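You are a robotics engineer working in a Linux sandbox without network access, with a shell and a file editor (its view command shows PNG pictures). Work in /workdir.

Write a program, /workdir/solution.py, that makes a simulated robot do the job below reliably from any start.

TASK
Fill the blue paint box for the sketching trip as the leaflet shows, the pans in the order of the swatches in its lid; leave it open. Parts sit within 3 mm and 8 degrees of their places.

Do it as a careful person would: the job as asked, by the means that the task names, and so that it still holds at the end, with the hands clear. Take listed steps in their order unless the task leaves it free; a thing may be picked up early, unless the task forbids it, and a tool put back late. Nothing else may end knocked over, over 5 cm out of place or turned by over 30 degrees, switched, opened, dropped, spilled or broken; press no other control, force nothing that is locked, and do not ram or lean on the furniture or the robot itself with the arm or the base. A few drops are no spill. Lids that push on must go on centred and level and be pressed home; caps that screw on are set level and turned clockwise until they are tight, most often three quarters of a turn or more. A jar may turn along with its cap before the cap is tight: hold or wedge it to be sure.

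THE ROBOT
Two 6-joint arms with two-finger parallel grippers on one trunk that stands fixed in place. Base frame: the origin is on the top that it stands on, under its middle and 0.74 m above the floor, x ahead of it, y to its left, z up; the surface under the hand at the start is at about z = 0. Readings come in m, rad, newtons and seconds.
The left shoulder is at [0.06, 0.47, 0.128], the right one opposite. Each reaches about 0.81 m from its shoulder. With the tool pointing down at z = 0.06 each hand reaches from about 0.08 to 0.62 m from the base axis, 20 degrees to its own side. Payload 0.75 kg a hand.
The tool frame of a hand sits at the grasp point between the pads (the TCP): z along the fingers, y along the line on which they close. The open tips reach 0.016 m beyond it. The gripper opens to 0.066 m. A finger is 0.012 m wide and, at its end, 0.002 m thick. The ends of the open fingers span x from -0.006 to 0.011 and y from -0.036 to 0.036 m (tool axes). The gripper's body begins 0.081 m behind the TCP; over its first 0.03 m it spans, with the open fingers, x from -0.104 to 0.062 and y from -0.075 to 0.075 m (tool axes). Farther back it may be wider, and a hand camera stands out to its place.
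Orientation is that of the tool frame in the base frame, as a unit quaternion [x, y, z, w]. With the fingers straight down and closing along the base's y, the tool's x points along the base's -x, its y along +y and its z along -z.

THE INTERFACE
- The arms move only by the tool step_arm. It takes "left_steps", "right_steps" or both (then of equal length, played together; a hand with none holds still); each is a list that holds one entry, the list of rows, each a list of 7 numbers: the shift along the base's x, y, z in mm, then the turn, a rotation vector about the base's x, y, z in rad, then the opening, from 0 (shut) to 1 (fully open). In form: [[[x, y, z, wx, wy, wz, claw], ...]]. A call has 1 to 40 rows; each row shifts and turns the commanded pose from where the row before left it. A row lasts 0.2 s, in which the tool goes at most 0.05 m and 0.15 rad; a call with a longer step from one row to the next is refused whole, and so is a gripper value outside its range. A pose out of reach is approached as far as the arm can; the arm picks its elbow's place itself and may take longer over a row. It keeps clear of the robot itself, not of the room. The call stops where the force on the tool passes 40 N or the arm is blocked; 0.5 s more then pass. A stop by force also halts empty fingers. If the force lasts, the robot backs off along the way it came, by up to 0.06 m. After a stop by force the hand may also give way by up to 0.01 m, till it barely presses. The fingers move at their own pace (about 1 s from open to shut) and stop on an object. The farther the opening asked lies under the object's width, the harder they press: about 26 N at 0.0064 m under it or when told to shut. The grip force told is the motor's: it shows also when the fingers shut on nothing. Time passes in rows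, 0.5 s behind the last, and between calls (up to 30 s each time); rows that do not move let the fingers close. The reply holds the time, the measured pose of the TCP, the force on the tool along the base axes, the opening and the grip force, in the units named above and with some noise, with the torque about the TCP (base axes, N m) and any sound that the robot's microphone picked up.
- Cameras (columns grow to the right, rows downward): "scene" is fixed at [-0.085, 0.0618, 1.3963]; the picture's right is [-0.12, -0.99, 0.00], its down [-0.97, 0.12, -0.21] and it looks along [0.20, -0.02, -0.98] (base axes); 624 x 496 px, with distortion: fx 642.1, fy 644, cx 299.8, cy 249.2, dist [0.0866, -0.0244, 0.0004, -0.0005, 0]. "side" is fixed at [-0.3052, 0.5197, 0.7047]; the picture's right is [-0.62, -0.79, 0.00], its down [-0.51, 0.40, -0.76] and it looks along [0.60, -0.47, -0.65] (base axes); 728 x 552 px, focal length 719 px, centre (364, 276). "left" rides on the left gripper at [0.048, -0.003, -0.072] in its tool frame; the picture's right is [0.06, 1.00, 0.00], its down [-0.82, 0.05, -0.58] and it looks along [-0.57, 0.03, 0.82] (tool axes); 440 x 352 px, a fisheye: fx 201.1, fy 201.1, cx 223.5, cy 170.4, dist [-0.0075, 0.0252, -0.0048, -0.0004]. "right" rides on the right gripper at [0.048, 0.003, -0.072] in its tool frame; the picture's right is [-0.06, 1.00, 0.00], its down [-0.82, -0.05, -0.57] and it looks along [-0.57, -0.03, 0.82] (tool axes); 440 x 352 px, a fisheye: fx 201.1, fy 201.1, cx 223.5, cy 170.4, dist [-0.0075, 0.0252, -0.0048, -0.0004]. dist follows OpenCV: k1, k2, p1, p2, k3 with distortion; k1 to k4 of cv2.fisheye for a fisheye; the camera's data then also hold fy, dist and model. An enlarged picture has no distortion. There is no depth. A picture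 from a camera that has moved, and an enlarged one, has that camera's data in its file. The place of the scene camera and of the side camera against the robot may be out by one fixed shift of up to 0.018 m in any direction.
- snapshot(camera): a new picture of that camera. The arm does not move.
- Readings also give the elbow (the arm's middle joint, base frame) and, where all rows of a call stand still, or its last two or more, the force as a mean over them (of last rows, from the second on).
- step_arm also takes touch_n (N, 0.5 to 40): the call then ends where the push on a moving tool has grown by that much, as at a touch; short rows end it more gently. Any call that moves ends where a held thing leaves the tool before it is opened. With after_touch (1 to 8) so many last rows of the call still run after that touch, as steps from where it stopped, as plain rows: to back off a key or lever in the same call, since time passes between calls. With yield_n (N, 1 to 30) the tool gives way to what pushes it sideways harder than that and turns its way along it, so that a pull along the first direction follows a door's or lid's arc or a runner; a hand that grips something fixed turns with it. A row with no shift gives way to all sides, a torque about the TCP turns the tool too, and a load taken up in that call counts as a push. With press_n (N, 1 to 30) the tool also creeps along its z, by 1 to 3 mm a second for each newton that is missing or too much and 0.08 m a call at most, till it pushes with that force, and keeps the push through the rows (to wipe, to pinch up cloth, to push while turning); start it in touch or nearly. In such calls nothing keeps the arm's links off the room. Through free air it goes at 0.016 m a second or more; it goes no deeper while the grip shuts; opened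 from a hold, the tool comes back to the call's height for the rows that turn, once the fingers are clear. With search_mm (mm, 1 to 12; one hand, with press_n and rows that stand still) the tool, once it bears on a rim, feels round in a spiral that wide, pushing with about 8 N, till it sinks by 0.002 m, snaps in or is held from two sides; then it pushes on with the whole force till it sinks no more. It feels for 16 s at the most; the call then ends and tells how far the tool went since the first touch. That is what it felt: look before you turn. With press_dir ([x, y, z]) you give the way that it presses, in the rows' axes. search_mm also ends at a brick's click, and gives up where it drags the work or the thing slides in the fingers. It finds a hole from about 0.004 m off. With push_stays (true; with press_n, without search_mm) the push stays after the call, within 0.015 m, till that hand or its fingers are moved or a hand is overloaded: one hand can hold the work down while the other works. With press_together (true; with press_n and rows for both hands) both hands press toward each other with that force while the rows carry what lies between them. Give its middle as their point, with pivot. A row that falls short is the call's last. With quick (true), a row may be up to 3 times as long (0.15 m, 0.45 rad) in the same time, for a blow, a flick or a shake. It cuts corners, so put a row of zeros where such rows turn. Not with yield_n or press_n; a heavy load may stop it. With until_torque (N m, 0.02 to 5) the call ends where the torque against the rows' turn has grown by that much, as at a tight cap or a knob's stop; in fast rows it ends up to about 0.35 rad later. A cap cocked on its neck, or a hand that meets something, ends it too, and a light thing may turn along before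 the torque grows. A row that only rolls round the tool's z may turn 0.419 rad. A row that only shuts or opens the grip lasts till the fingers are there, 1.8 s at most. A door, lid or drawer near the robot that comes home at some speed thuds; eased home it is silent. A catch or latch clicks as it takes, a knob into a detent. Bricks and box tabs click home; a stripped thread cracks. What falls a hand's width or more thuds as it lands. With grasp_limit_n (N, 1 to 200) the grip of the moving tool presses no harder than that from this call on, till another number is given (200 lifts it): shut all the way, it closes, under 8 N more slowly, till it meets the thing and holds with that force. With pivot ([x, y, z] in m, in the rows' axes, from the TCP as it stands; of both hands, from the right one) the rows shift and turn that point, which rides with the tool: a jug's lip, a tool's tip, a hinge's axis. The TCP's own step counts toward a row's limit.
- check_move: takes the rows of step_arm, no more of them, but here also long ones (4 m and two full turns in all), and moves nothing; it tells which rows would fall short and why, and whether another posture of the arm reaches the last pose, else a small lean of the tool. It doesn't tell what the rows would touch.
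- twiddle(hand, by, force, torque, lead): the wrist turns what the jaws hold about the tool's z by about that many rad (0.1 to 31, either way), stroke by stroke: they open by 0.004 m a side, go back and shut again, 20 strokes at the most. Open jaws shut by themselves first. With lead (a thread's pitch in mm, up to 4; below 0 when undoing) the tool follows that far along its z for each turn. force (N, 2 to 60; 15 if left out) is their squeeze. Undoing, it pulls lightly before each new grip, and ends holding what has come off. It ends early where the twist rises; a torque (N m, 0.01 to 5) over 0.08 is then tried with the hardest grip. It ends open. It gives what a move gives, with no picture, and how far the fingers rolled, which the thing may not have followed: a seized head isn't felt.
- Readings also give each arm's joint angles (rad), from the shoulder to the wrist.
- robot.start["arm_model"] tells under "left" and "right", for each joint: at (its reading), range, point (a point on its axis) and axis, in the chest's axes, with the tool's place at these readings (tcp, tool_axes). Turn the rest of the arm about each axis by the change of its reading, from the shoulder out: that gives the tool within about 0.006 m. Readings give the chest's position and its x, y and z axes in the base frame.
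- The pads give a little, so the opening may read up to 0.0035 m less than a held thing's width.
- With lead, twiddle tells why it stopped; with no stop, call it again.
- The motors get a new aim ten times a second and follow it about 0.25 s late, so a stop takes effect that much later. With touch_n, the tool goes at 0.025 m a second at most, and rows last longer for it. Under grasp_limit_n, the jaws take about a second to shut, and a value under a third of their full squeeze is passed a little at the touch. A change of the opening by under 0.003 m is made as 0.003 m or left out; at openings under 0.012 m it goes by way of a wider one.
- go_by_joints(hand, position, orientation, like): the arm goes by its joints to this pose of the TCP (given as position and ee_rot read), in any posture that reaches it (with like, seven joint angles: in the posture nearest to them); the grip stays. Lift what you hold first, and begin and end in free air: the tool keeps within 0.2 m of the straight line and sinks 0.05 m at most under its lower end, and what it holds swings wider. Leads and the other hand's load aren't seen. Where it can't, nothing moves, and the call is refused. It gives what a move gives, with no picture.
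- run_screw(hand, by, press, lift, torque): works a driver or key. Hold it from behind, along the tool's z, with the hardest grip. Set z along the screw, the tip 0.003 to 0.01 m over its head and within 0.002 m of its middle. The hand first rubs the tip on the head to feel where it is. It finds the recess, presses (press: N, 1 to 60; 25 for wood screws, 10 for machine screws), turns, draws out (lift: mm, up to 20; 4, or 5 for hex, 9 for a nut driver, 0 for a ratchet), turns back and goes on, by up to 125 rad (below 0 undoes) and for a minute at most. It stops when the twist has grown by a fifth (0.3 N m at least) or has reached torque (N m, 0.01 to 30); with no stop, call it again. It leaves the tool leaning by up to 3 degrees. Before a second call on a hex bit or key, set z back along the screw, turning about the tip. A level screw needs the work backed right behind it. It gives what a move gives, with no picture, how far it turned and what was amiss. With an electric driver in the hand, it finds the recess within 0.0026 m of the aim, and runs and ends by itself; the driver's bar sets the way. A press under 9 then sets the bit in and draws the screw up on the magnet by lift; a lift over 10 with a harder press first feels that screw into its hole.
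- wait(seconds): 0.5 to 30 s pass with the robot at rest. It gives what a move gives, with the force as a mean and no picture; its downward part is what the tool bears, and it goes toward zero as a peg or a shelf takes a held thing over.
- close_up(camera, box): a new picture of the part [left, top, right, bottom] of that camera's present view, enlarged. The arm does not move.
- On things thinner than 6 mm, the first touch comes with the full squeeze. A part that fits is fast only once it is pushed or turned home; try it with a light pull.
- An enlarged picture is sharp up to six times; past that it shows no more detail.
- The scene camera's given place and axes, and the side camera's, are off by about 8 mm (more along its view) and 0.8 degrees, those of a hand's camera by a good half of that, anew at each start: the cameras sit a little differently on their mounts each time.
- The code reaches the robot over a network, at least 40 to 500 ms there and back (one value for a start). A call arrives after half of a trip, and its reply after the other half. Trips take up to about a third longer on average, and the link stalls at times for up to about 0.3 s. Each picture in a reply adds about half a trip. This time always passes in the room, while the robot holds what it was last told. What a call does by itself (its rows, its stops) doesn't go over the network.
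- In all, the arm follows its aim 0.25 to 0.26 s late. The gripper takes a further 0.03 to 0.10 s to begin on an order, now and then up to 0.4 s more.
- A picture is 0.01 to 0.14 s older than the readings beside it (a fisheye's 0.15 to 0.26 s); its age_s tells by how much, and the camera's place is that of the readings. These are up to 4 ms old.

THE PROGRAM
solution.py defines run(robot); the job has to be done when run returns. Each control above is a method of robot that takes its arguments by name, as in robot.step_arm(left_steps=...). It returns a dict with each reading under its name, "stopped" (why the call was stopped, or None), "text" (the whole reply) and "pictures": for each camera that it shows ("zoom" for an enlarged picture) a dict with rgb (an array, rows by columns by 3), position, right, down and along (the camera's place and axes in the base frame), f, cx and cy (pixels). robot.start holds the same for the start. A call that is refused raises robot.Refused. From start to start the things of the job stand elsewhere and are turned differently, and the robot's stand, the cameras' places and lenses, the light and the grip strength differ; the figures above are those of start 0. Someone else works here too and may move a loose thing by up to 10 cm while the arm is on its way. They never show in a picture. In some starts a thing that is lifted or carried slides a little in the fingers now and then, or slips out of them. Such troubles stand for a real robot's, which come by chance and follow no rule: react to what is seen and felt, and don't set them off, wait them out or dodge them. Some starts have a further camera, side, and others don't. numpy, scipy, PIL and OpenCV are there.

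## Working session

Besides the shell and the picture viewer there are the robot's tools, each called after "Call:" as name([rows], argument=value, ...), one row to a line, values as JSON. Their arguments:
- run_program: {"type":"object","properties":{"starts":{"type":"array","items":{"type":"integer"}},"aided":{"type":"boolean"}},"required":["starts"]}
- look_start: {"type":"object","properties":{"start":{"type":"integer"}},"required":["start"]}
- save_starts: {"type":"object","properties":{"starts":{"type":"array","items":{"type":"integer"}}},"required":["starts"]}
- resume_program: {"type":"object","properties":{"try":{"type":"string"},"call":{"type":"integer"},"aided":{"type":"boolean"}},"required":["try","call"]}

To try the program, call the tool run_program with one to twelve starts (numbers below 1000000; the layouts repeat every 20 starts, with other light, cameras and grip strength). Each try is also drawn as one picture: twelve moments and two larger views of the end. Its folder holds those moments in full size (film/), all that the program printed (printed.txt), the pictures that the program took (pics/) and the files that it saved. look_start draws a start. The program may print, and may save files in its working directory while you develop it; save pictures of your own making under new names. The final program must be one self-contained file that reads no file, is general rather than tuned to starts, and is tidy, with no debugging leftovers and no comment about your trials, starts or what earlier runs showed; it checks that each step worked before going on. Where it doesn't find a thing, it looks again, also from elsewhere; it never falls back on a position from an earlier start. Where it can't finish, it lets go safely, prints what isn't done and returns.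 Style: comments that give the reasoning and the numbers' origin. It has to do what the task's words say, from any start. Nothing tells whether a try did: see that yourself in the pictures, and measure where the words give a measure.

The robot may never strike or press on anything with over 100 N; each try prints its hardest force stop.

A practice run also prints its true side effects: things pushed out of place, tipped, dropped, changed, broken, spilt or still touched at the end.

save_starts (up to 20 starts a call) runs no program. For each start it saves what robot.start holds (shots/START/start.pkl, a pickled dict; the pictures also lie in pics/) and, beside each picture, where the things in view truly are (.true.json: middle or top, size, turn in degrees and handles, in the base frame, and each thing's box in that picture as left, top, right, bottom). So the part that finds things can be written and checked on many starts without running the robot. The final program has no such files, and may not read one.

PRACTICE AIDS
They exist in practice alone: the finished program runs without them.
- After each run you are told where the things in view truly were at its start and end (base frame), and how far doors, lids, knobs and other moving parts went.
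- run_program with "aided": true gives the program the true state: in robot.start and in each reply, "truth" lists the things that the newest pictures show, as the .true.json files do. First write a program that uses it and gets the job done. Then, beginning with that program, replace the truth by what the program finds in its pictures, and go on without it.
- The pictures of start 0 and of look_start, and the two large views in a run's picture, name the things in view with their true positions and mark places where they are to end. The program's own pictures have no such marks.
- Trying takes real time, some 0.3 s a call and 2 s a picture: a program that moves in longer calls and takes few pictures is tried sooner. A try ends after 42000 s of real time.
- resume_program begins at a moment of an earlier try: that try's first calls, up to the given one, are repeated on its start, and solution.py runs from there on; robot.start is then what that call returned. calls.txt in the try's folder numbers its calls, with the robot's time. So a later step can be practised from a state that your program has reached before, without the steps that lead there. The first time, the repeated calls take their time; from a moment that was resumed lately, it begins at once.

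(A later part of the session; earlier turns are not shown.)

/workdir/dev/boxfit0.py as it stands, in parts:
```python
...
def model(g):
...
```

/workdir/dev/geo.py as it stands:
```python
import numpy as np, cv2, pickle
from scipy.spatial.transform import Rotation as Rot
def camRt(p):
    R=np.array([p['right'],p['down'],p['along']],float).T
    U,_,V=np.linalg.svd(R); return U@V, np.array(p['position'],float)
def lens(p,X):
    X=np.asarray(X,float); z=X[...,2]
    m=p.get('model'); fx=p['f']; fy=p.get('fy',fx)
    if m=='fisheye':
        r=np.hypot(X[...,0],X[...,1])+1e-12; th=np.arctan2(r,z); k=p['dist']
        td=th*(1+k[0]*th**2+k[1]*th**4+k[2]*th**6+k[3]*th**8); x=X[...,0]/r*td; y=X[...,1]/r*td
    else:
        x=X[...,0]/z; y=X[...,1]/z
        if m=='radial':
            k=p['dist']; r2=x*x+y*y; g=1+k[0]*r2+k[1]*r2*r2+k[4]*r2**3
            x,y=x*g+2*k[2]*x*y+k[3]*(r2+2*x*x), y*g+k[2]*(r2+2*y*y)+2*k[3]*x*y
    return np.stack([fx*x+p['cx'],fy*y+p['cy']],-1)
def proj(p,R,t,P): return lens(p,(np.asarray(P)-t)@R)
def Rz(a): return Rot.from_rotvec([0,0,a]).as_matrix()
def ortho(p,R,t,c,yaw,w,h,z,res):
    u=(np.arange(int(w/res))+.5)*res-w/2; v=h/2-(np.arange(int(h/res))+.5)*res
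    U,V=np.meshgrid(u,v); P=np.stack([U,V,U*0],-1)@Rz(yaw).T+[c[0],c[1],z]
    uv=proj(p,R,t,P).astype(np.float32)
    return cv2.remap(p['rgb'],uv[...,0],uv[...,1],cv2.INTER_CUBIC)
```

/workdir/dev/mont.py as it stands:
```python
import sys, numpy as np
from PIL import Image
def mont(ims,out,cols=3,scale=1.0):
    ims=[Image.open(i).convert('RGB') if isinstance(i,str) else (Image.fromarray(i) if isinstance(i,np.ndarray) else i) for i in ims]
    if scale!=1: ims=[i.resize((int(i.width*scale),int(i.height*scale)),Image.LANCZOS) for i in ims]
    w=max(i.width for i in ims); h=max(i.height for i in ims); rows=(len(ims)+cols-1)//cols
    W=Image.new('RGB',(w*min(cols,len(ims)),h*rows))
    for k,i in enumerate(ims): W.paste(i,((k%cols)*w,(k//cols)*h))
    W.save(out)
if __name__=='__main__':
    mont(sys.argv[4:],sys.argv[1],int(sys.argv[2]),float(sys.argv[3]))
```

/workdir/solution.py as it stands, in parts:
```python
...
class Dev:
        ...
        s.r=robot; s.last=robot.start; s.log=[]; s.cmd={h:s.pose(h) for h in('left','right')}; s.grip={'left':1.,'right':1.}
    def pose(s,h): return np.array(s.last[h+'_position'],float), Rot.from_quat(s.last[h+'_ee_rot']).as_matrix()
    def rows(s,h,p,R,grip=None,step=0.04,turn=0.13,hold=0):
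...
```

View /workdir/dev/m.png

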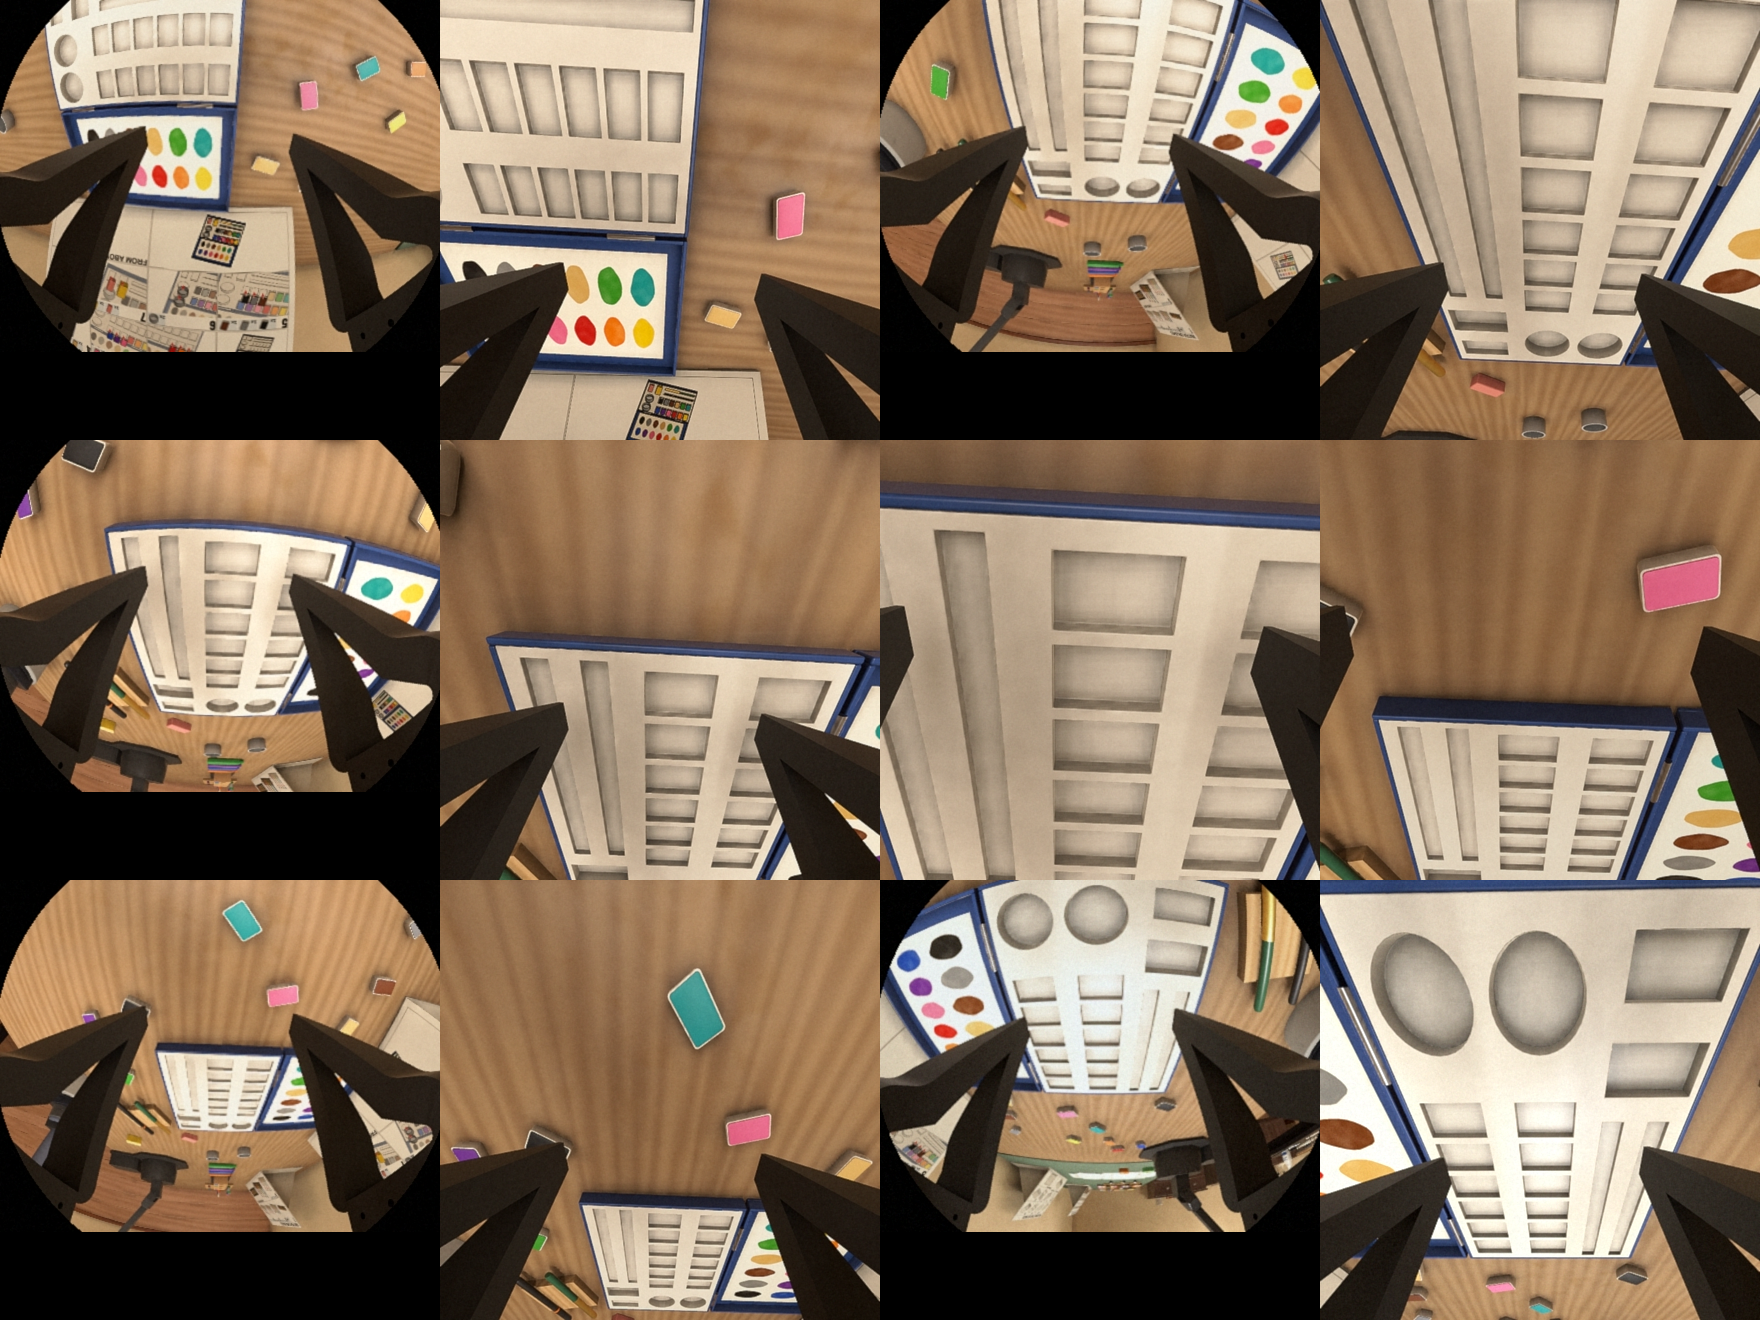

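```bash
mkdir -p /workdir/src && cd /workdir
cat > build.py <<'E'
import sys,glob
s=''.join(open(f).read().rstrip('\n')+'\n\n\n' for f in sorted(glob.glob('/workdir/src/[0-9]*.py'))).rstrip('\n')+'\n'
open('/workdir/dev/lib.py','w').write(s)
if len(sys.argv)>1:
    for f in sys.argv[1:]:
        if f!='-': s+='\n\n'+open(f).read()
    open('/workdir/solution.py','w').write(s)
E
cat > src/10_geometry.py <<'E'
"""Fill the paint box as the leaflet shows."""
import cv2
import numpy as np
from scipy.ndimage import map_coordinates
from scipy.optimize import least_squares, linear_sum_assignment
from scipy.spatial.transform import Rotation

# ---------------------------------------------------------------------------
# Geometry. Lengths are in mm, angles in rad, poses are 4 x 4 matrices.
# ---------------------------------------------------------------------------

DEG = np.pi / 180
UP = np.array([0.0, 0.0, 1.0])


def pose(shift=(0, 0, 0), turn=(0, 0, 0)):
    """The pose with this origin and this rotation vector."""
    T = np.eye(4)
    T[:3, :3] = cv2.Rodrigues(np.array(turn, float))[0]
    T[:3, 3] = shift
    return T


def flat(x, y, z, yaw):
    """The pose of a thing that stands upright."""
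    return pose((x, y, z), (0, 0, yaw))


def inv(T):
    return np.linalg.inv(T)


def apply(T, points):
    return np.asarray(points, float) @ T[:3, :3].T + T[:3, 3]


def moved(T, shift):
    """T shifted along the world's axes."""
    return pose(shift) @ T


def turn_of(T):
    return Rotation.from_matrix(T[:3, :3]).as_rotvec()


def twist_of(T):
    """Shift and rotation vector of a pose as six numbers."""
    return np.r_[T[:3, 3], turn_of(T)]


def yaw_of(T):
    return np.arctan2(T[1, 0] - T[0, 1], T[0, 0] + T[1, 1])


def tilt_of(T):
    return np.arccos(np.clip(T[2, 2], -1, 1))


def wrap(angle, period=2 * np.pi):
    return (angle + period / 2) % period - period / 2


def norm(v):
    return np.linalg.norm(v, axis=-1)


def unit(v):
    return v / (norm(v)[..., None] + 1e-12)


def block_corners(x, y, z):
    """The eight corners of a cuboid, given by its three ranges."""
    return np.array([(a, b, c) for a in x for b in y for c in z], float)
E
cat > src/20_views.py <<'E'
# ---------------------------------------------------------------------------
# Pictures, and fitting the edges of a known shape to them.
# ---------------------------------------------------------------------------

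class View:
    """A picture together with its lens and the camera's pose in the world."""

    def __init__(self, picture, camera=None):
        self.rgb = np.asarray(picture["rgb"], np.float32)
        self.focal = np.array([picture["f"], picture.get("fy", picture["f"])])
        self.centre = np.array([picture["cx"], picture["cy"]])
        self.dist = picture.get("dist")
        self.fisheye = picture.get("model") == "fisheye"
        axes = np.array([picture[k] for k in ("right", "down", "along")], float).T
        self.told = pose(1000 * np.array(picture["position"]), Rotation.from_matrix(axes).as_rotvec())
        self.camera = self.told if camera is None else camera
        self.hidden = np.zeros(self.rgb.shape[:2], np.uint8)

    def project(self, points):
        """Pixels of world points; far outside the picture for points behind the lens."""
        p = (np.asarray(points, float) - self.camera[:3, 3]) @ self.camera[:3, :3]
        xy, z = p[..., :2], p[..., 2:]
        k = self.dist
        if self.fisheye:
            r = norm(xy)[..., None] + 1e-9
            a = np.arctan2(r, z)
            xy = xy / r * a * (1 + a**2 * (k[0] + a**2 * (k[1] + a**2 * (k[2] + a**2 * k[3]))))
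        else:
            xy = xy / np.maximum(z, 1.0)
            if k is not None:
                # The two tangential terms come to under a pixel and are left out.
                r2 = np.minimum(norm(xy)[..., None] ** 2, 1.0)
                xy = xy * (1 + r2 * (k[0] + r2 * (k[1] + r2 * k[4])))
        return np.where(z > 1.0, xy * self.focal + self.centre, -1e4)

    def sees(self, pixels):
        """Which pixels lie in the picture and are not known to be covered."""
        h, w = self.hidden.shape
        x, y = np.moveaxis(np.rint(pixels), -1, 0)
        inside = (x >= 0) & (x < w) & (y >= 0) & (y < h)
        return inside & (self.hidden[np.clip(y, 0, h - 1).astype(int), np.clip(x, 0, w - 1).astype(int)] == 0)

    def hide(self, points, margin=3):
        """Mark what lies behind the convex body with these corners as covered."""
        pixels = self.project(points)
        if np.abs(pixels).max() < 9e3:
            hull = cv2.convexHull(np.rint(pixels).astype(np.int32))
            cv2.fillConvexPoly(self.hidden, hull, 1)
            cv2.polylines(self.hidden, [hull], True, 1, 2 * margin)

    def colours(self, points):
        """The colours at those of the world points that can be seen."""
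        pixels = self.project(points)
        x, y = np.rint(pixels[self.sees(pixels)]).astype(int).T
        return self.rgb[y, x]

    def from_above(self, T, xs, ys):
        """The plane z = 0 of frame T, sampled at xs (columns) and ys (rows), and where it is seen."""
        x, y = np.meshgrid(xs, ys)
        pixels = self.project(apply(T, np.stack([x, y, 0 * x], -1))).astype(np.float32)
        return cv2.remap(self.rgb, pixels, None, cv2.INTER_LINEAR), self.sees(pixels)


def rect_edges(centre, size, inset=1.5, spacing=2.5):
    """Edge samples round a level rectangle, as rows of point, direction and outward normal."""
    rows = []
    for axis in (0, 1):
        along, across = np.eye(3)[axis], np.eye(3)[1 - axis]
        half = size[axis] / 2 - inset
        for side in (-1, 1):
            for s in np.linspace(-half, half, max(3, int(size[axis] / spacing))):
                rows.append([centre + s * along + side * size[1 - axis] / 2 * across, along, side * across])
    return np.array(rows)


def ring_edges(centre, diameter, count=40):
    """The same round a level circle."""
    a = np.arange(count) * 2 * np.pi / count
    out = np.c_[np.cos(a), np.sin(a), 0 * a]
    return np.stack([centre + out * diameter / 2, np.cross(UP, out), out], 1)


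def inward(edges):
    """The same edges with their bright side inside."""
    return edges * np.array([1, 1, -1])[:, None]


def find_edges(view, image, T, edges, reach):
    """Look across each predicted edge for the nearest clear rise of `image`.

    `image` is scaled so that a rise of 1 is a clear edge. Gives the samples that
    found one, the pixels found, the directions across, the weights, and how
    many samples were in sight.
    """
    point = apply(T, edges[:, 0])
    pixel = view.project(point)
    along = unit(view.project(point + 0.3 * edges[:, 1] @ T[:3, :3].T) - pixel)
    across = along[:, ::-1] * (1, -1)
    side = ((view.project(point + 0.3 * edges[:, 2] @ T[:3, :3].T) - pixel) * across).sum(1)
    across *= np.sign(side)[:, None]
    steps = np.arange(-reach - 1.5, reach + 1.51, 0.5)
    path = pixel[:, None] + across[:, None] * steps[:, None]
    profile = np.mean([map_coordinates(image, np.moveaxis((path + d * along[:, None])[..., ::-1], -1, 0), order=1)
                       for d in (-1.5, 0, 1.5)], 0)
    seen = view.sees(path)
    rise = profile[:, 4:] - profile[:, :-4]
    before, here, after = rise[:, :-2], rise[:, 1:-1], rise[:, 2:]
    steps = steps[3:-3]
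    peak = (here >= before) & (here > after) & seen[:, :-6] & seen[:, 6:]
    # All clear edges count alike, so that the nearest one wins, not the strongest.
    strength = np.minimum(here, 1.0) * peak
    i, k = np.arange(len(edges)), np.argmax(strength * np.exp(-(steps / reach) ** 2), 1)
    a, b, c = before[i, k], here[i, k], after[i, k]
    offset = steps[k] + 0.25 * (a - c) / np.minimum(a - 2 * b + c, -1e-9)
    ok = strength[i, k] > 0.2
    found = pixel + across * offset[:, None]
    return edges[ok, 0], found[ok], across[ok], strength[i, k][ok], view.sees(pixel).sum()


class Fit:
    """A fitted pose, the share of the edge samples in sight that agree with it, and their number."""

    def __init__(self, T, share=0.0, count=0):
        self.pose, self.share, self.count = T, share, count


def fit_edges(sources, start, prior, spread, reaches):
    """Move a pose from `start` till the shape's edges lie on those in the pictures.

    sources: (view, image, edges) triples, where edges may be a function of view and pose.
    prior, spread: the expected pose and its six standard deviations in its own axes.
    reaches: the search width in pixels for each round, from wide to narrow.
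    """
    spread = np.asarray(spread, float)
    x = twist_of(inv(prior) @ start)
    nudges = np.diag([0.02] * 3 + [2e-4] * 3)

    def pose_at(v):
        return prior @ pose(v[:3], v[3:])

    for reach in reaches:
        T = pose_at(x)
        matches = [(view, *find_edges(view, image, T, edges(view, T) if callable(edges) else edges, reach))
                   for view, image, edges in sources]
        weight = np.concatenate([m[4] for m in matches])
        if len(weight) < 8:
            return Fit(start)

        def misses(v):
            return np.concatenate([((view.project(apply(pose_at(v), points)) - found) * across).sum(1)
                                   for view, points, found, across, _, _ in matches])

        miss = misses(x)
        slope = np.stack([(misses(x + d) - miss) / d.sum() for d in nudges], 1)
        step = np.zeros(6)
        # Reweighted least squares with a shrinking tolerance. Neighbouring samples err
        # together, so each counts as no better than a third of the search width.
        for tolerance in np.array([1, 0.7, 0.5, 0.35, 0.35, 0.35]) * reach:
            w = weight / (1 + ((miss + slope @ step) / tolerance) ** 2) ** 2 / (reach / 3) ** 2
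            step = -np.linalg.solve((slope.T * w) @ slope + np.diag(spread**-2), (slope.T * w) @ miss + x / spread**2)
        x = x + step
    count = int((np.abs(misses(x)) < max(0.8, 0.3 * reaches[-1])).sum())
    return Fit(pose_at(x), count / max(1, sum(m[5] for m in matches)), count)


def paleness(view):
    """Log of the weakest colour channel: high on white, low on paint and in shade. A unit is 6 %."""
    return np.log(cv2.GaussianBlur(view.rgb, (0, 0), 0.7).min(2) + 25) / 0.06


def best_match(layers, templates, angles):
    """Slide and turn templates over feature layers; the best summed response and its angle per pixel."""
    size = templates[0].shape[0]
    best = np.full(layers[0].shape, -np.inf, np.float32)
    best_angle = np.zeros(layers[0].shape, np.float32)
    for angle in angles:
        turn = cv2.getRotationMatrix2D(((size - 1) / 2,) * 2, -angle / DEG, 1)
        score = sum(cv2.filter2D(layer, -1, cv2.warpAffine(template, turn, (size, size)),
                                 borderType=cv2.BORDER_CONSTANT) for layer, template in zip(layers, templates))
        best_angle[score > best] = angle
        best = np.maximum(best, score)
    return best, best_angle
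E
python3 build.py && cat > dev/t1.py <<'E'
from lib import *
import pickle
from mont import mont
import boxfit0
P,N,_=boxfit0.model(boxfit0.G0); E=np.stack([P*1000,np.cross(N,[0,0,1]),N],1)
ims=[]
for s in (1,2,3,8):
    L=pickle.load(open(f'../runs/008_start{s}/log.pkl','rb'))['log']
    v=View(L[1]['pic']); b=L[0]['truth'][0]; T=flat(b['centre'][0]*1e3,b['centre'][1]*1e3,16,b['yaw']*DEG)
    best=None
    for dx in range(-36,37,12):
      for dy in range(-36,37,12):
        f=fit_edges([(v,paleness(v),E)],moved(T,(dx,dy,0)),T,[50,50,20,.02,.02,.05],[12,6,3,2,1.5])
        if best is None or f.count>best.count: best=f
    print(s,best.share,best.count,twist_of(inv(T)@best.pose).round(3))
    im,ok=v.from_above(best.pose@pose((0,0,-13)),np.arange(-125,125,.5),np.arange(245,60,-.5))
    im=im.astype(np.uint8).copy()
    for u in range(-120,121,20): cv2.line(im,(int((u+125)*2),0),(int((u+125)*2),8),(255,0,0))
    for w in range(60,245,20): cv2.line(im,(0,int((245-w)*2)),(8,int((245-w)*2)),(255,0,0)); cv2.putText(im,str(w),(9,int((245-w)*2)+3),0,.3,(255,255,255))
    ims.append(im)
    g=im.min(2).astype(float); r=g[(245-215)*2:(245-205)*2].mean(0); d=np.diff(r); print('u',(np.argmax(d)+.5)/2-125,(np.argmin(d)+.5)/2-125,end=' ')
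    r=g[:,(125-94)*2:(125-88)*2].mean(1)[:-45]; d=np.diff(r); print('v',245-(np.argmax(d)+.5)/2,245-(np.argmin(d)+.5)/2)
mont(ims,'m.png',2)
E
cd dev && time python3 t1.py
```

```text
1 1.0 958 [ 1.3386e+01  3.3419e+01  8.6880e+00  1.6000e-02 -5.0000e-03 -6.0000e-03]
u -95.25 -106.75 v 213.75 93.25
2 1.0 958 [-1.3163e+01  7.7900e-01  2.4853e+01  1.1000e-02  8.0000e-03  1.5000e-02]
u -95.25 95.25 v 213.25 93.25
3 1.0 958 [-1.2248e+01  9.2700e-01  5.8200e-01  4.0000e-03  6.0000e-03  8.0000e-03]
u -95.25 95.25 v 213.25 93.25
8 0.9979123173277662 956 [ 8.1470e+00 -8.9540e+00  3.3583e+01 -1.0000e-03 -6.0000e-03  0.0000e+00]
u -95.25 95.25 v 213.25 92.75
real	0m7.290s
user	0m7.239s
sys	0m0.144s
```

View /workdir/dev/m.png

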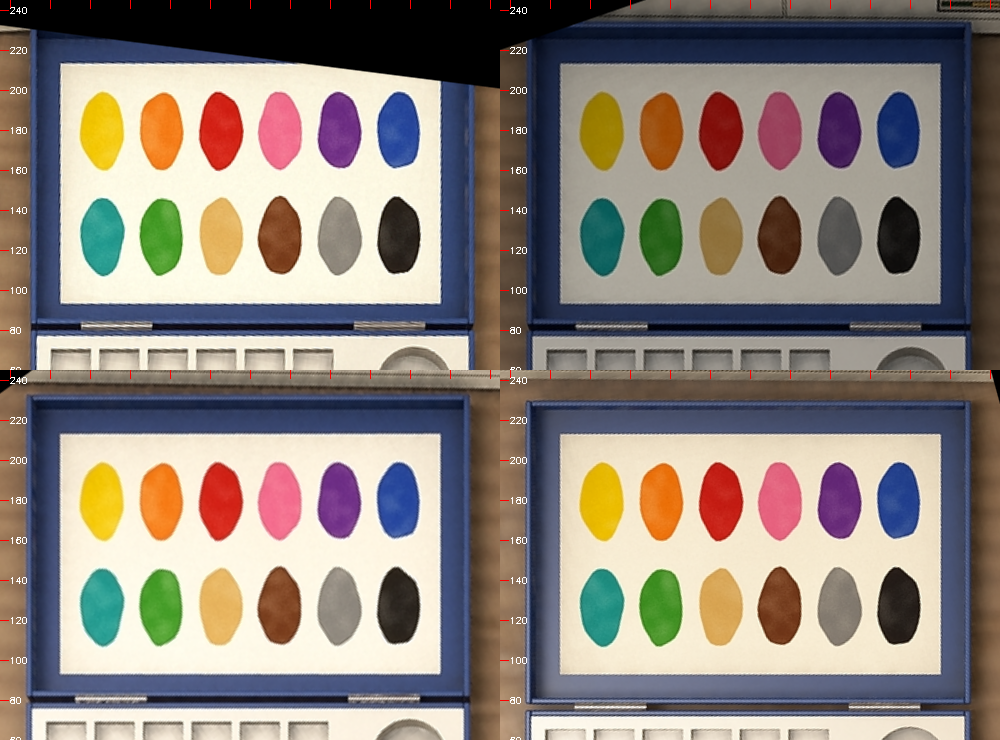

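```bash
cd /workdir && cat > src/30_box.py <<'E'
# ---------------------------------------------------------------------------
# The paint box. Its frame lies in the middle of the white insert's top, with x
# along the hinge to the right and y toward the hinge. The sizes were measured
# in enlarged pictures.
# ---------------------------------------------------------------------------

BOX_TOP = 16.0
INSERT_SIZE = (214.0, 144.0)
CARD_CENTRE, CARD_SIZE = np.array([0.0, 153.0, -13.0]), (190.0, 120.0)
BOX_OUTLINE = ((-110.0, 110.0), (-75.0, 228.0))       # with the open lid
SWATCHES = [(-74.3 + 29.7 * i, y, CARD_CENTRE[2]) for y in (179.5, 127.0) for i in range(6)]
PAN_POCKETS = [(-90.0 + 24 * i, y) for y in (50.0, 2.0) for i in range(6)]
CUP_POCKETS = [(80.0, 48.0), (80.0, 4.0)]
BLOCK_POCKET, ERASER_POCKET = (54.0, -48.0), (89.0, -48.0)
PEN_POCKET, BRUSH_POCKET = (-37.0, -34.0), (-37.0, -58.0)

# Every pocket is darker than the top round it; the insert and the card are lighter than their frames.
INSERT_RIM = rect_edges(np.zeros(3), INSERT_SIZE)
BLUE_FRAMES = np.vstack([INSERT_RIM, rect_edges(CARD_CENTRE, CARD_SIZE)])
INSERT_EDGES = np.vstack(
    [rect_edges(np.r_[p, 0], (20.0, 31.0)) for p in PAN_POCKETS]
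    + [ring_edges(np.r_[p, 0], 37.2) for p in CUP_POCKETS]
    + [rect_edges(np.r_[BLOCK_POCKET, 0], (23.4, 41.4)), rect_edges(np.r_[ERASER_POCKET, 0], (19.4, 37.4))]
    + [rect_edges(np.r_[p, 0], (132.3, 11.6)) for p in (PEN_POCKET, BRUSH_POCKET)]
    + [inward(INSERT_RIM)])


def blueness(view):
    """Near 1 on the box's blue and 0 on white, wood and black, whatever the exposure."""
    r, g, b = np.moveaxis(cv2.GaussianBlur(view.rgb, (0, 0), 0.7), -1, 0)
    return np.clip((b - r - 6) / (b + r + 30) / 0.2, 0, 1)


def search_box(view, xs, ys):
    """The box's rough pose: where in this part of the table its blue frames match best."""
    cell = xs[1] - xs[0]
    mask = View.__new__(View)
    mask.__dict__.update(view.__dict__, rgb=blueness(view))
    blue, seen = mask.from_above(flat(0, 0, BOX_TOP, 0), xs, ys)
    grid = np.arange(-int(270 / cell), int(270 / cell) + 1) * cell
    x, y = np.meshgrid(grid, grid)

    def within(centre, size):
        return (abs(x - centre[0]) < size[0] / 2) & (abs(y - centre[1]) < size[1] / 2)

    white = within((0, 0), INSERT_SIZE) | within(CARD_CENTRE, CARD_SIZE)
    whole = within(np.mean(BOX_OUTLINE, 1), np.ptp(BOX_OUTLINE, axis=1) + 2)
    template = cv2.GaussianBlur((1.0 * (whole & ~white) - 0.3 * white).astype(np.float32), (0, 0), 1)
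    score, angle = best_match([blue * seen], [template], np.arange(0, 360, 3) * DEG)
    i, j = np.unravel_index(np.argmax(score), score.shape)
    return flat(xs[j], ys[i], BOX_TOP, angle[i, j])


def fit_box(views, guess, spread, reaches):
    """The box's pose in pictures taken from one place; the first of them should show all of it.

    The pockets repeat every 24 mm, so the blue frames, which don't, come first.
    """
    rough = fit_edges([(views[0], 2 * blueness(views[0]), BLUE_FRAMES)], guess, guess, spread, reaches)
    sources = [(view, paleness(view), INSERT_EDGES) for view in views]
    first = fit_edges(sources[:1], rough.pose, guess, spread, (3, 2))
    return fit_edges(sources, first.pose, guess, spread, (3, 2, 1.5))
E
cat > src/40_kinematics.py <<'E'
# ---------------------------------------------------------------------------
# The arms' kinematics, from the arm model in robot.start.
# ---------------------------------------------------------------------------

UPPER_ARM, FOREARM, HAND = np.array([60.0, 0.0, 300.0]), 300.0, 199.7
UPPER_LENGTH, UPPER_BEND = np.hypot(60, 300), np.arctan2(60, 300)
JOINT_RANGE = np.array([(-3.05, 3.05), (-1.815, 1.222), (0.035, 3.107), (-3.05, 3.05), (-1.83, 2.2), (-3.05, 3.05)])
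DOWN = pose(turn=(0, np.pi, 0))       # fingers down, closing along the world's y


def turn_y(a):
    c, s = np.cos(a), np.sin(a)
    return np.array([[c, 0, s], [0, 1, 0], [-s, 0, c]])


def turn_z(a):
    c, s = np.cos(a), np.sin(a)
    return np.array([[c, -s, 0], [s, c, 0], [0, 0, 1]])


def tool_pose(shift, yaw=0.0, lean=0.0):
    """The tool pointing down, turned by yaw and leaning about its closing line."""
    return flat(*shift, yaw) @ DOWN @ pose(turn=(0, lean, 0))


class Kinematics:
    """One arm: the ideal chain that the readings follow, and the errors that the real one has.

    The errors are six joint offsets, three sags (shoulder, elbow and wrist give way with
    the load on them), the shoulder's place in the world, and the hand camera's place and
    turn on its mount.
    """

    ERROR_SPREAD = np.r_[[0.03, 0.02, 0.02, 0.05, 0.05, 0.05], [0.02] * 3, [25, 25, 1], [4] * 3, [0.008] * 3]

    def __init__(self, side, mount):
        self.sign = -1 if side == "left" else 1       # the left arm's roll joints count the other way
        self.shoulder = np.array([60.0, -470.0 * self.sign, 128.0])
        self.told_mount = mount
        self.errors = np.zeros(18)

    def forward(self, q):
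        s, T = self.sign, np.eye(4)
        waist = turn_z(s * q[0])
        forearm = waist @ turn_y(q[1] + q[2])
        T[:3, :3] = forearm @ turn_z(s * q[3]) @ turn_y(q[4]) @ turn_z(s * q[5])
        T[:3, 3] = self.shoulder + waist @ turn_y(q[1]) @ UPPER_ARM + FOREARM * forearm[:, 2] + HAND * T[:3, 2]
        return T

    def inverse(self, T):
        """Joint angles with the elbow up; out of reach, the elbow's angle is that of a straight arm."""
        s = self.sign
        wrist = T[:3, 3] - HAND * T[:3, 2] - self.shoulder
        azimuth = np.arctan2(wrist[1], wrist[0])
        cosine = (wrist @ wrist - UPPER_LENGTH**2 - FOREARM**2) / (2 * UPPER_LENGTH * FOREARM)
        bend = np.arccos(np.clip(cosine, -1, 1))
        upper = (np.arctan2(np.hypot(wrist[0], wrist[1]), wrist[2])
                 - np.arctan2(FOREARM * np.sin(bend), UPPER_LENGTH + FOREARM * np.cos(bend)))
        M = (turn_z(azimuth) @ turn_y(upper + bend)).T @ T[:3, :3]
        return np.array([s * azimuth, upper - UPPER_BEND, bend + UPPER_BEND, s * np.arctan2(M[1, 2], M[0, 2]),
                         np.arccos(np.clip(M[2, 2], -1, 1)), s * np.arctan2(M[2, 1], -M[2, 0])])

    @staticmethod
    def load(q):
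        """The weight's moment about shoulder, elbow and wrist, up to a factor (m of lever)."""
        wrist = 0.05 * np.sin(q[1] + q[2] + q[4])
        elbow = wrist + 0.21 * np.sin(q[1] + q[2])
        return np.array([elbow + 0.306 * np.sin(q[1] + UPPER_BEND), elbow, wrist])

    def offsets(self, q, errors):
        offsets = errors[:6].copy()
        offsets[[1, 2, 4]] += errors[6:9] * self.load(q)
        return offsets

    def true_tool(self, q, errors=None):
        """Where the tool really is at these joint readings."""
        errors = self.errors if errors is None else errors
        return moved(self.forward(q + self.offsets(q, errors)), errors[9:12])

    def readings_for(self, T):
        """The joint readings at which the tool really is at T."""
        q = self.inverse(moved(T, -self.errors[9:12]))
        return q - self.offsets(q - self.offsets(q, self.errors), self.errors)

    def mount(self, errors=None):
        errors = self.errors if errors is None else errors
        return moved(self.told_mount @ pose(turn=errors[15:]), errors[12:15])

    def calibrate(self, sightings):
        """Fit the errors to pairs of joint readings and true camera poses; gives the misfits in mm."""
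        def misfits(errors):
            mount = self.mount(errors)
            # Compared at the tool, where it matters. 0.1 degree weighs as much as 0.4 mm.
            return np.array([twist_of(inv(camera @ inv(mount)) @ self.true_tool(q, errors))
                             for q, camera in sightings]) * ([1] * 3 + [230] * 3)

        def residuals(x):
            return np.r_[misfits(x * self.ERROR_SPREAD).ravel() / 0.4, x]

        self.errors = least_squares(residuals, self.errors / self.ERROR_SPREAD).x * self.ERROR_SPREAD
        return norm(misfits(self.errors))
E
python3 build.py && cat > dev/t2.py <<'E'
from lib import *
import pickle,sys,time
from mont import mont
np.set_printoptions(precision=1,suppress=True,linewidth=200)
def readT(r,h): return pose(np.array(r[h+'_position'])*1000,Rotation.from_quat(r[h+'_ee_rot']).as_rotvec())
OUT={}
for s in (1,2,3,6,8,11,14,15,17,18,19):
    D=pickle.load(open(f'../runs/008_start{s}/log.pkl','rb')); L=D['log']; t0=time.time()
    v=View(L[0]['pic']); z=View(L[1]['pic'])
    g=search_box(v,np.arange(-100,700,4.),np.arange(-450,450,4.))
    f=fit_box([v,z],g,[20,20,25,.015,.015,.05],(8,4))
    box=flat(*f.pose[:2,3],BOX_TOP,yaw_of(f.pose))
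    print('start',s,'scene',f.count,round(f.share,2),twist_of(inv(box)@f.pose)*[1,1,1,1e3,1e3,1e3],round(time.time()-t0,1))
    b0=L[0]['truth'][0]
    for h in('left','right'):
        K=Kinematics(h,inv(readT(D['start'],h))@View(D['start']['pictures'][h]).told); S=[]; info=[]; idx=[]
        for i,e in enumerate(L):
            if e['tag']!='v' or e['cam']!=h: continue
            b=[t for t in e['truth'] if 'box' in t['name']][0]
            tb=lambda b:flat(b['centre'][0]*1e3,b['centre'][1]*1e3,16,b['yaw']*DEG)
            if b['centre']!=b0['centre']: continue
            q=K.inverse(readT(e['read'],h)); cam=K.true_tool(q)@K.mount()
            vs=[View(e['pic'],cam),View(L[i+1]['pic'],cam)]
            f=fit_box(vs,box,[30,30,30,.1,.1,.1],(40,40,20,10,5))
            info.append(f'{f.count}/{f.share:.2f}')
            if f.share>.4: S.append((q,box@inv(f.pose)@cam)); m=K.calibrate(S); idx.append(i)
        if S: print(' ',h[0],' '.join(info),m); print('    ',K.errors*np.r_[[1e3]*9,[1]*6,[1e3]*3])
        OUT[s,h]=(K,S,idx,box)
pickle.dump(OUT,open('t2.pkl','wb'))
E
cd dev && time python3 t2.py
```

```text
start 1 scene 295 0.25 [  0.    0.   56.4 -11.5 -19.6   0. ] 0.4
  r 559/0.27 119/0.21 45/0.34 195/0.28 266/0.24 778/0.43 376/0.23 52/0.26 [0.8]
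     [  -4.2  253.4  104.9 -658.9 -341.4  457.7   60.8   20.9   -0.2  -93.7   -4.1   -3.2   20.6   17.1   44.2  -39.2  -18.9   -2.5]
start 2 scene 282 0.2 [  0.    0.   24.3 -12.7  16.5  -0. ] 0.4
  l 406/0.19 146/0.24 105/0.33 149/0.20 196/0.17 826/0.46 538/0.46 40/0.42 [3.5 8.2 4.6]
     [  -9.7  331.7  -67.6 -560.3 -375.3  376.7   50.5   -7.7   -9.3 -122.5   71.5   -3.2  -10.7  -22.1   53.4  -44.9   51.    29.3]
start 3 scene 501 0.27 [  0.    0.   41.6 -17.4  -0.5   0. ] 0.4
start 6 scene 296 0.17 [ 0.   0.  16.3 16.8 18.4  0. ] 0.4
start 8 scene 473 0.29 [ 0.   0.  30.6 28.4 -0.3  0. ] 0.4
  r 574/0.25 285/0.22 228/0.20 200/0.21 226/0.23 552/0.48 402/0.35 103/0.26 [0.9]
     [ -46.6  237.7  146.1 -569.5 -459.2  377.1   45.4   29.1   -0.3  -86.9  -17.5   -3.8   23.1   14.5   54.3  -39.   -18.7   -4.3]
start 11 scene 334 0.25 [  0.    0.    5.  -45.1   7.3   0. ] 0.4
  l 429/0.20 110/0.21 0/0.00 153/0.21 273/0.31 526/0.45 221/0.19 70/0.19 [0.9]
     [ -96.1  227.2  142.5 -441.8 -579.7  259.1   43.6   28.2   -0.4  -93.4    9.5   -3.7   23.2   -9.6   53.4  -35.7   21.3    8.7]
start 14 scene 284 0.22 [  0.    0.   -0.6 -22.   18.1   0. ] 0.4
  l 422/0.18 121/0.19 84/0.51 125/0.17 198/0.17 819/0.42 299/0.26 199/0.17 [8.5 9.4]
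     [ 495.8 -909.3  823.1 -334.5  226.8  614.4 -477.4  156.6    0.1   75.6 -235.7   -5.2   37.8  -50.4   75.  -140.9  121.2   77. ]
  r 400/0.17 149/0.24 25/0.23 163/0.19 194/0.17 1041/0.48 410/0.19 115/0.15 [1.]
     [  -8.4  249.1  104.7 -732.2 -379.3  519.6   55.9   20.8   -0.2 -101.5  -11.    -3.7   26.5   18.9   49.   -48.2  -20.6   -2.1]
start 15 scene 325 0.2 [ -0.    0.   38.6  12.7 -42.3   0. ] 0.4
start 17 scene 214 0.17 [ 0.   0.  43.1  1.2  4.8 -0. ] 0.4
  l 592/0.26 201/0.29 120/0.41 224/0.28 302/0.27 523/0.29 445/0.27 236/0.22 [0.]
     [ 13.7 -18.1 -11.8 -11.9 -23.7 -37.3  -6.7  -2.4  -0.   -4.2   8.6   0.1   0.    0.1  -1.2   0.4  -0.6   0.7]
  r 559/0.25 211/0.33 0/0.00 172/0.24 292/0.29 670/0.43 334/0.19 10/0.06 [1.]
     [ -42.8  234.   143.6 -632.6 -447.1  429.1   44.1   28.6   -0.3  -94.7  -13.6   -4.    25.8   17.2   56.   -43.7  -20.9   -5. ]
start 18 scene 368 0.21 [-0.   0.  38.   0.1 -1.  -0. ] 0.4
  l 385/0.21 167/0.22 0/0.00 210/0.22 251/0.27 546/0.47 446/0.20 106/0.15 [0.6]
     [ -41.2  227.3   82.6 -456.6 -445.7  285.1   67.4   16.5   -0.3  -86.9   30.5   -2.4   15.    -7.3   33.8  -29.8   13.6    2.1]
  r 511/0.22 134/0.28 90/0.44 198/0.22 311/0.27 974/0.47 362/0.18 366/0.22 [12.8 13. ]
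     [ 130.  -803.5  855.8 -224.6 -213.7  166.3 -479.8  175.6    0.1   63.1  111.9   -2.6   16.8   49.1   38.4  -96.  -187.7 -137.5]
start 19 scene 479 0.25 [  0.    0.   46.1  38.4 -28.6  -0. ] 0.4
  l 516/0.22 75/0.14 106/0.37 177/0.26 243/0.21 676/0.47 252/0.22 113/0.26 [0.9]
     [ -33.   243.7  111.3 -625.8 -418.3  427.7   54.4   22.    -0.3  -98.6   14.7   -3.5   23.1  -14.7   48.5  -42.1   18.6    2.9]
  r 506/0.22 188/0.25 158/0.41 193/0.23 232/0.20 788/0.40 309/0.19 251/0.22 [0.]
     [ 20.3 -22.2 -13.6   7.8   6.2 -38.5  -7.7  -2.7   0.  -10.5  -4.1   0.1   0.3  -0.2  -2.   -0.3   0.   -1.1]
real	0m16.021s
user	0m16.013s
sys	0m0.156s
```

```bash
cd /workdir/dev && cat > t3.py <<'E'
from lib import *
import pickle
for s in (1,2,3,6,8):
    D=pickle.load(open(f'../runs/008_start{s}/log.pkl','rb')); L=D['log']
    v=View(L[0]['pic']); g=search_box(v,np.arange(-100,700,4.),np.arange(-450,450,4.)); b=L[0]['truth'][0]
    print(g[:2,3],yaw_of(g)/DEG,b['centre'],b['yaw'])
from mont import mont
mont([v.rgb.astype(np.uint8),(blueness(v)*255).astype(np.uint8)],'m.png',2)
E
python3 t3.py
```

```text
[600.  -6.] 90.00000250447816 [0.26, 0.01, 0.008] -90.0
[636.  -6.] 90.00000250447816 [0.319, -0.024, 0.008] -90.0
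[612.  58.] 90.00000250447816 [0.31, 0.042, 0.008] -89.0
[588. -50.] 92.99999917286618 [0.279, -0.047, 0.008] -88.0
[556. -46.] 90.00000250447816 [0.26, -0.04, 0.008] -90.0
```

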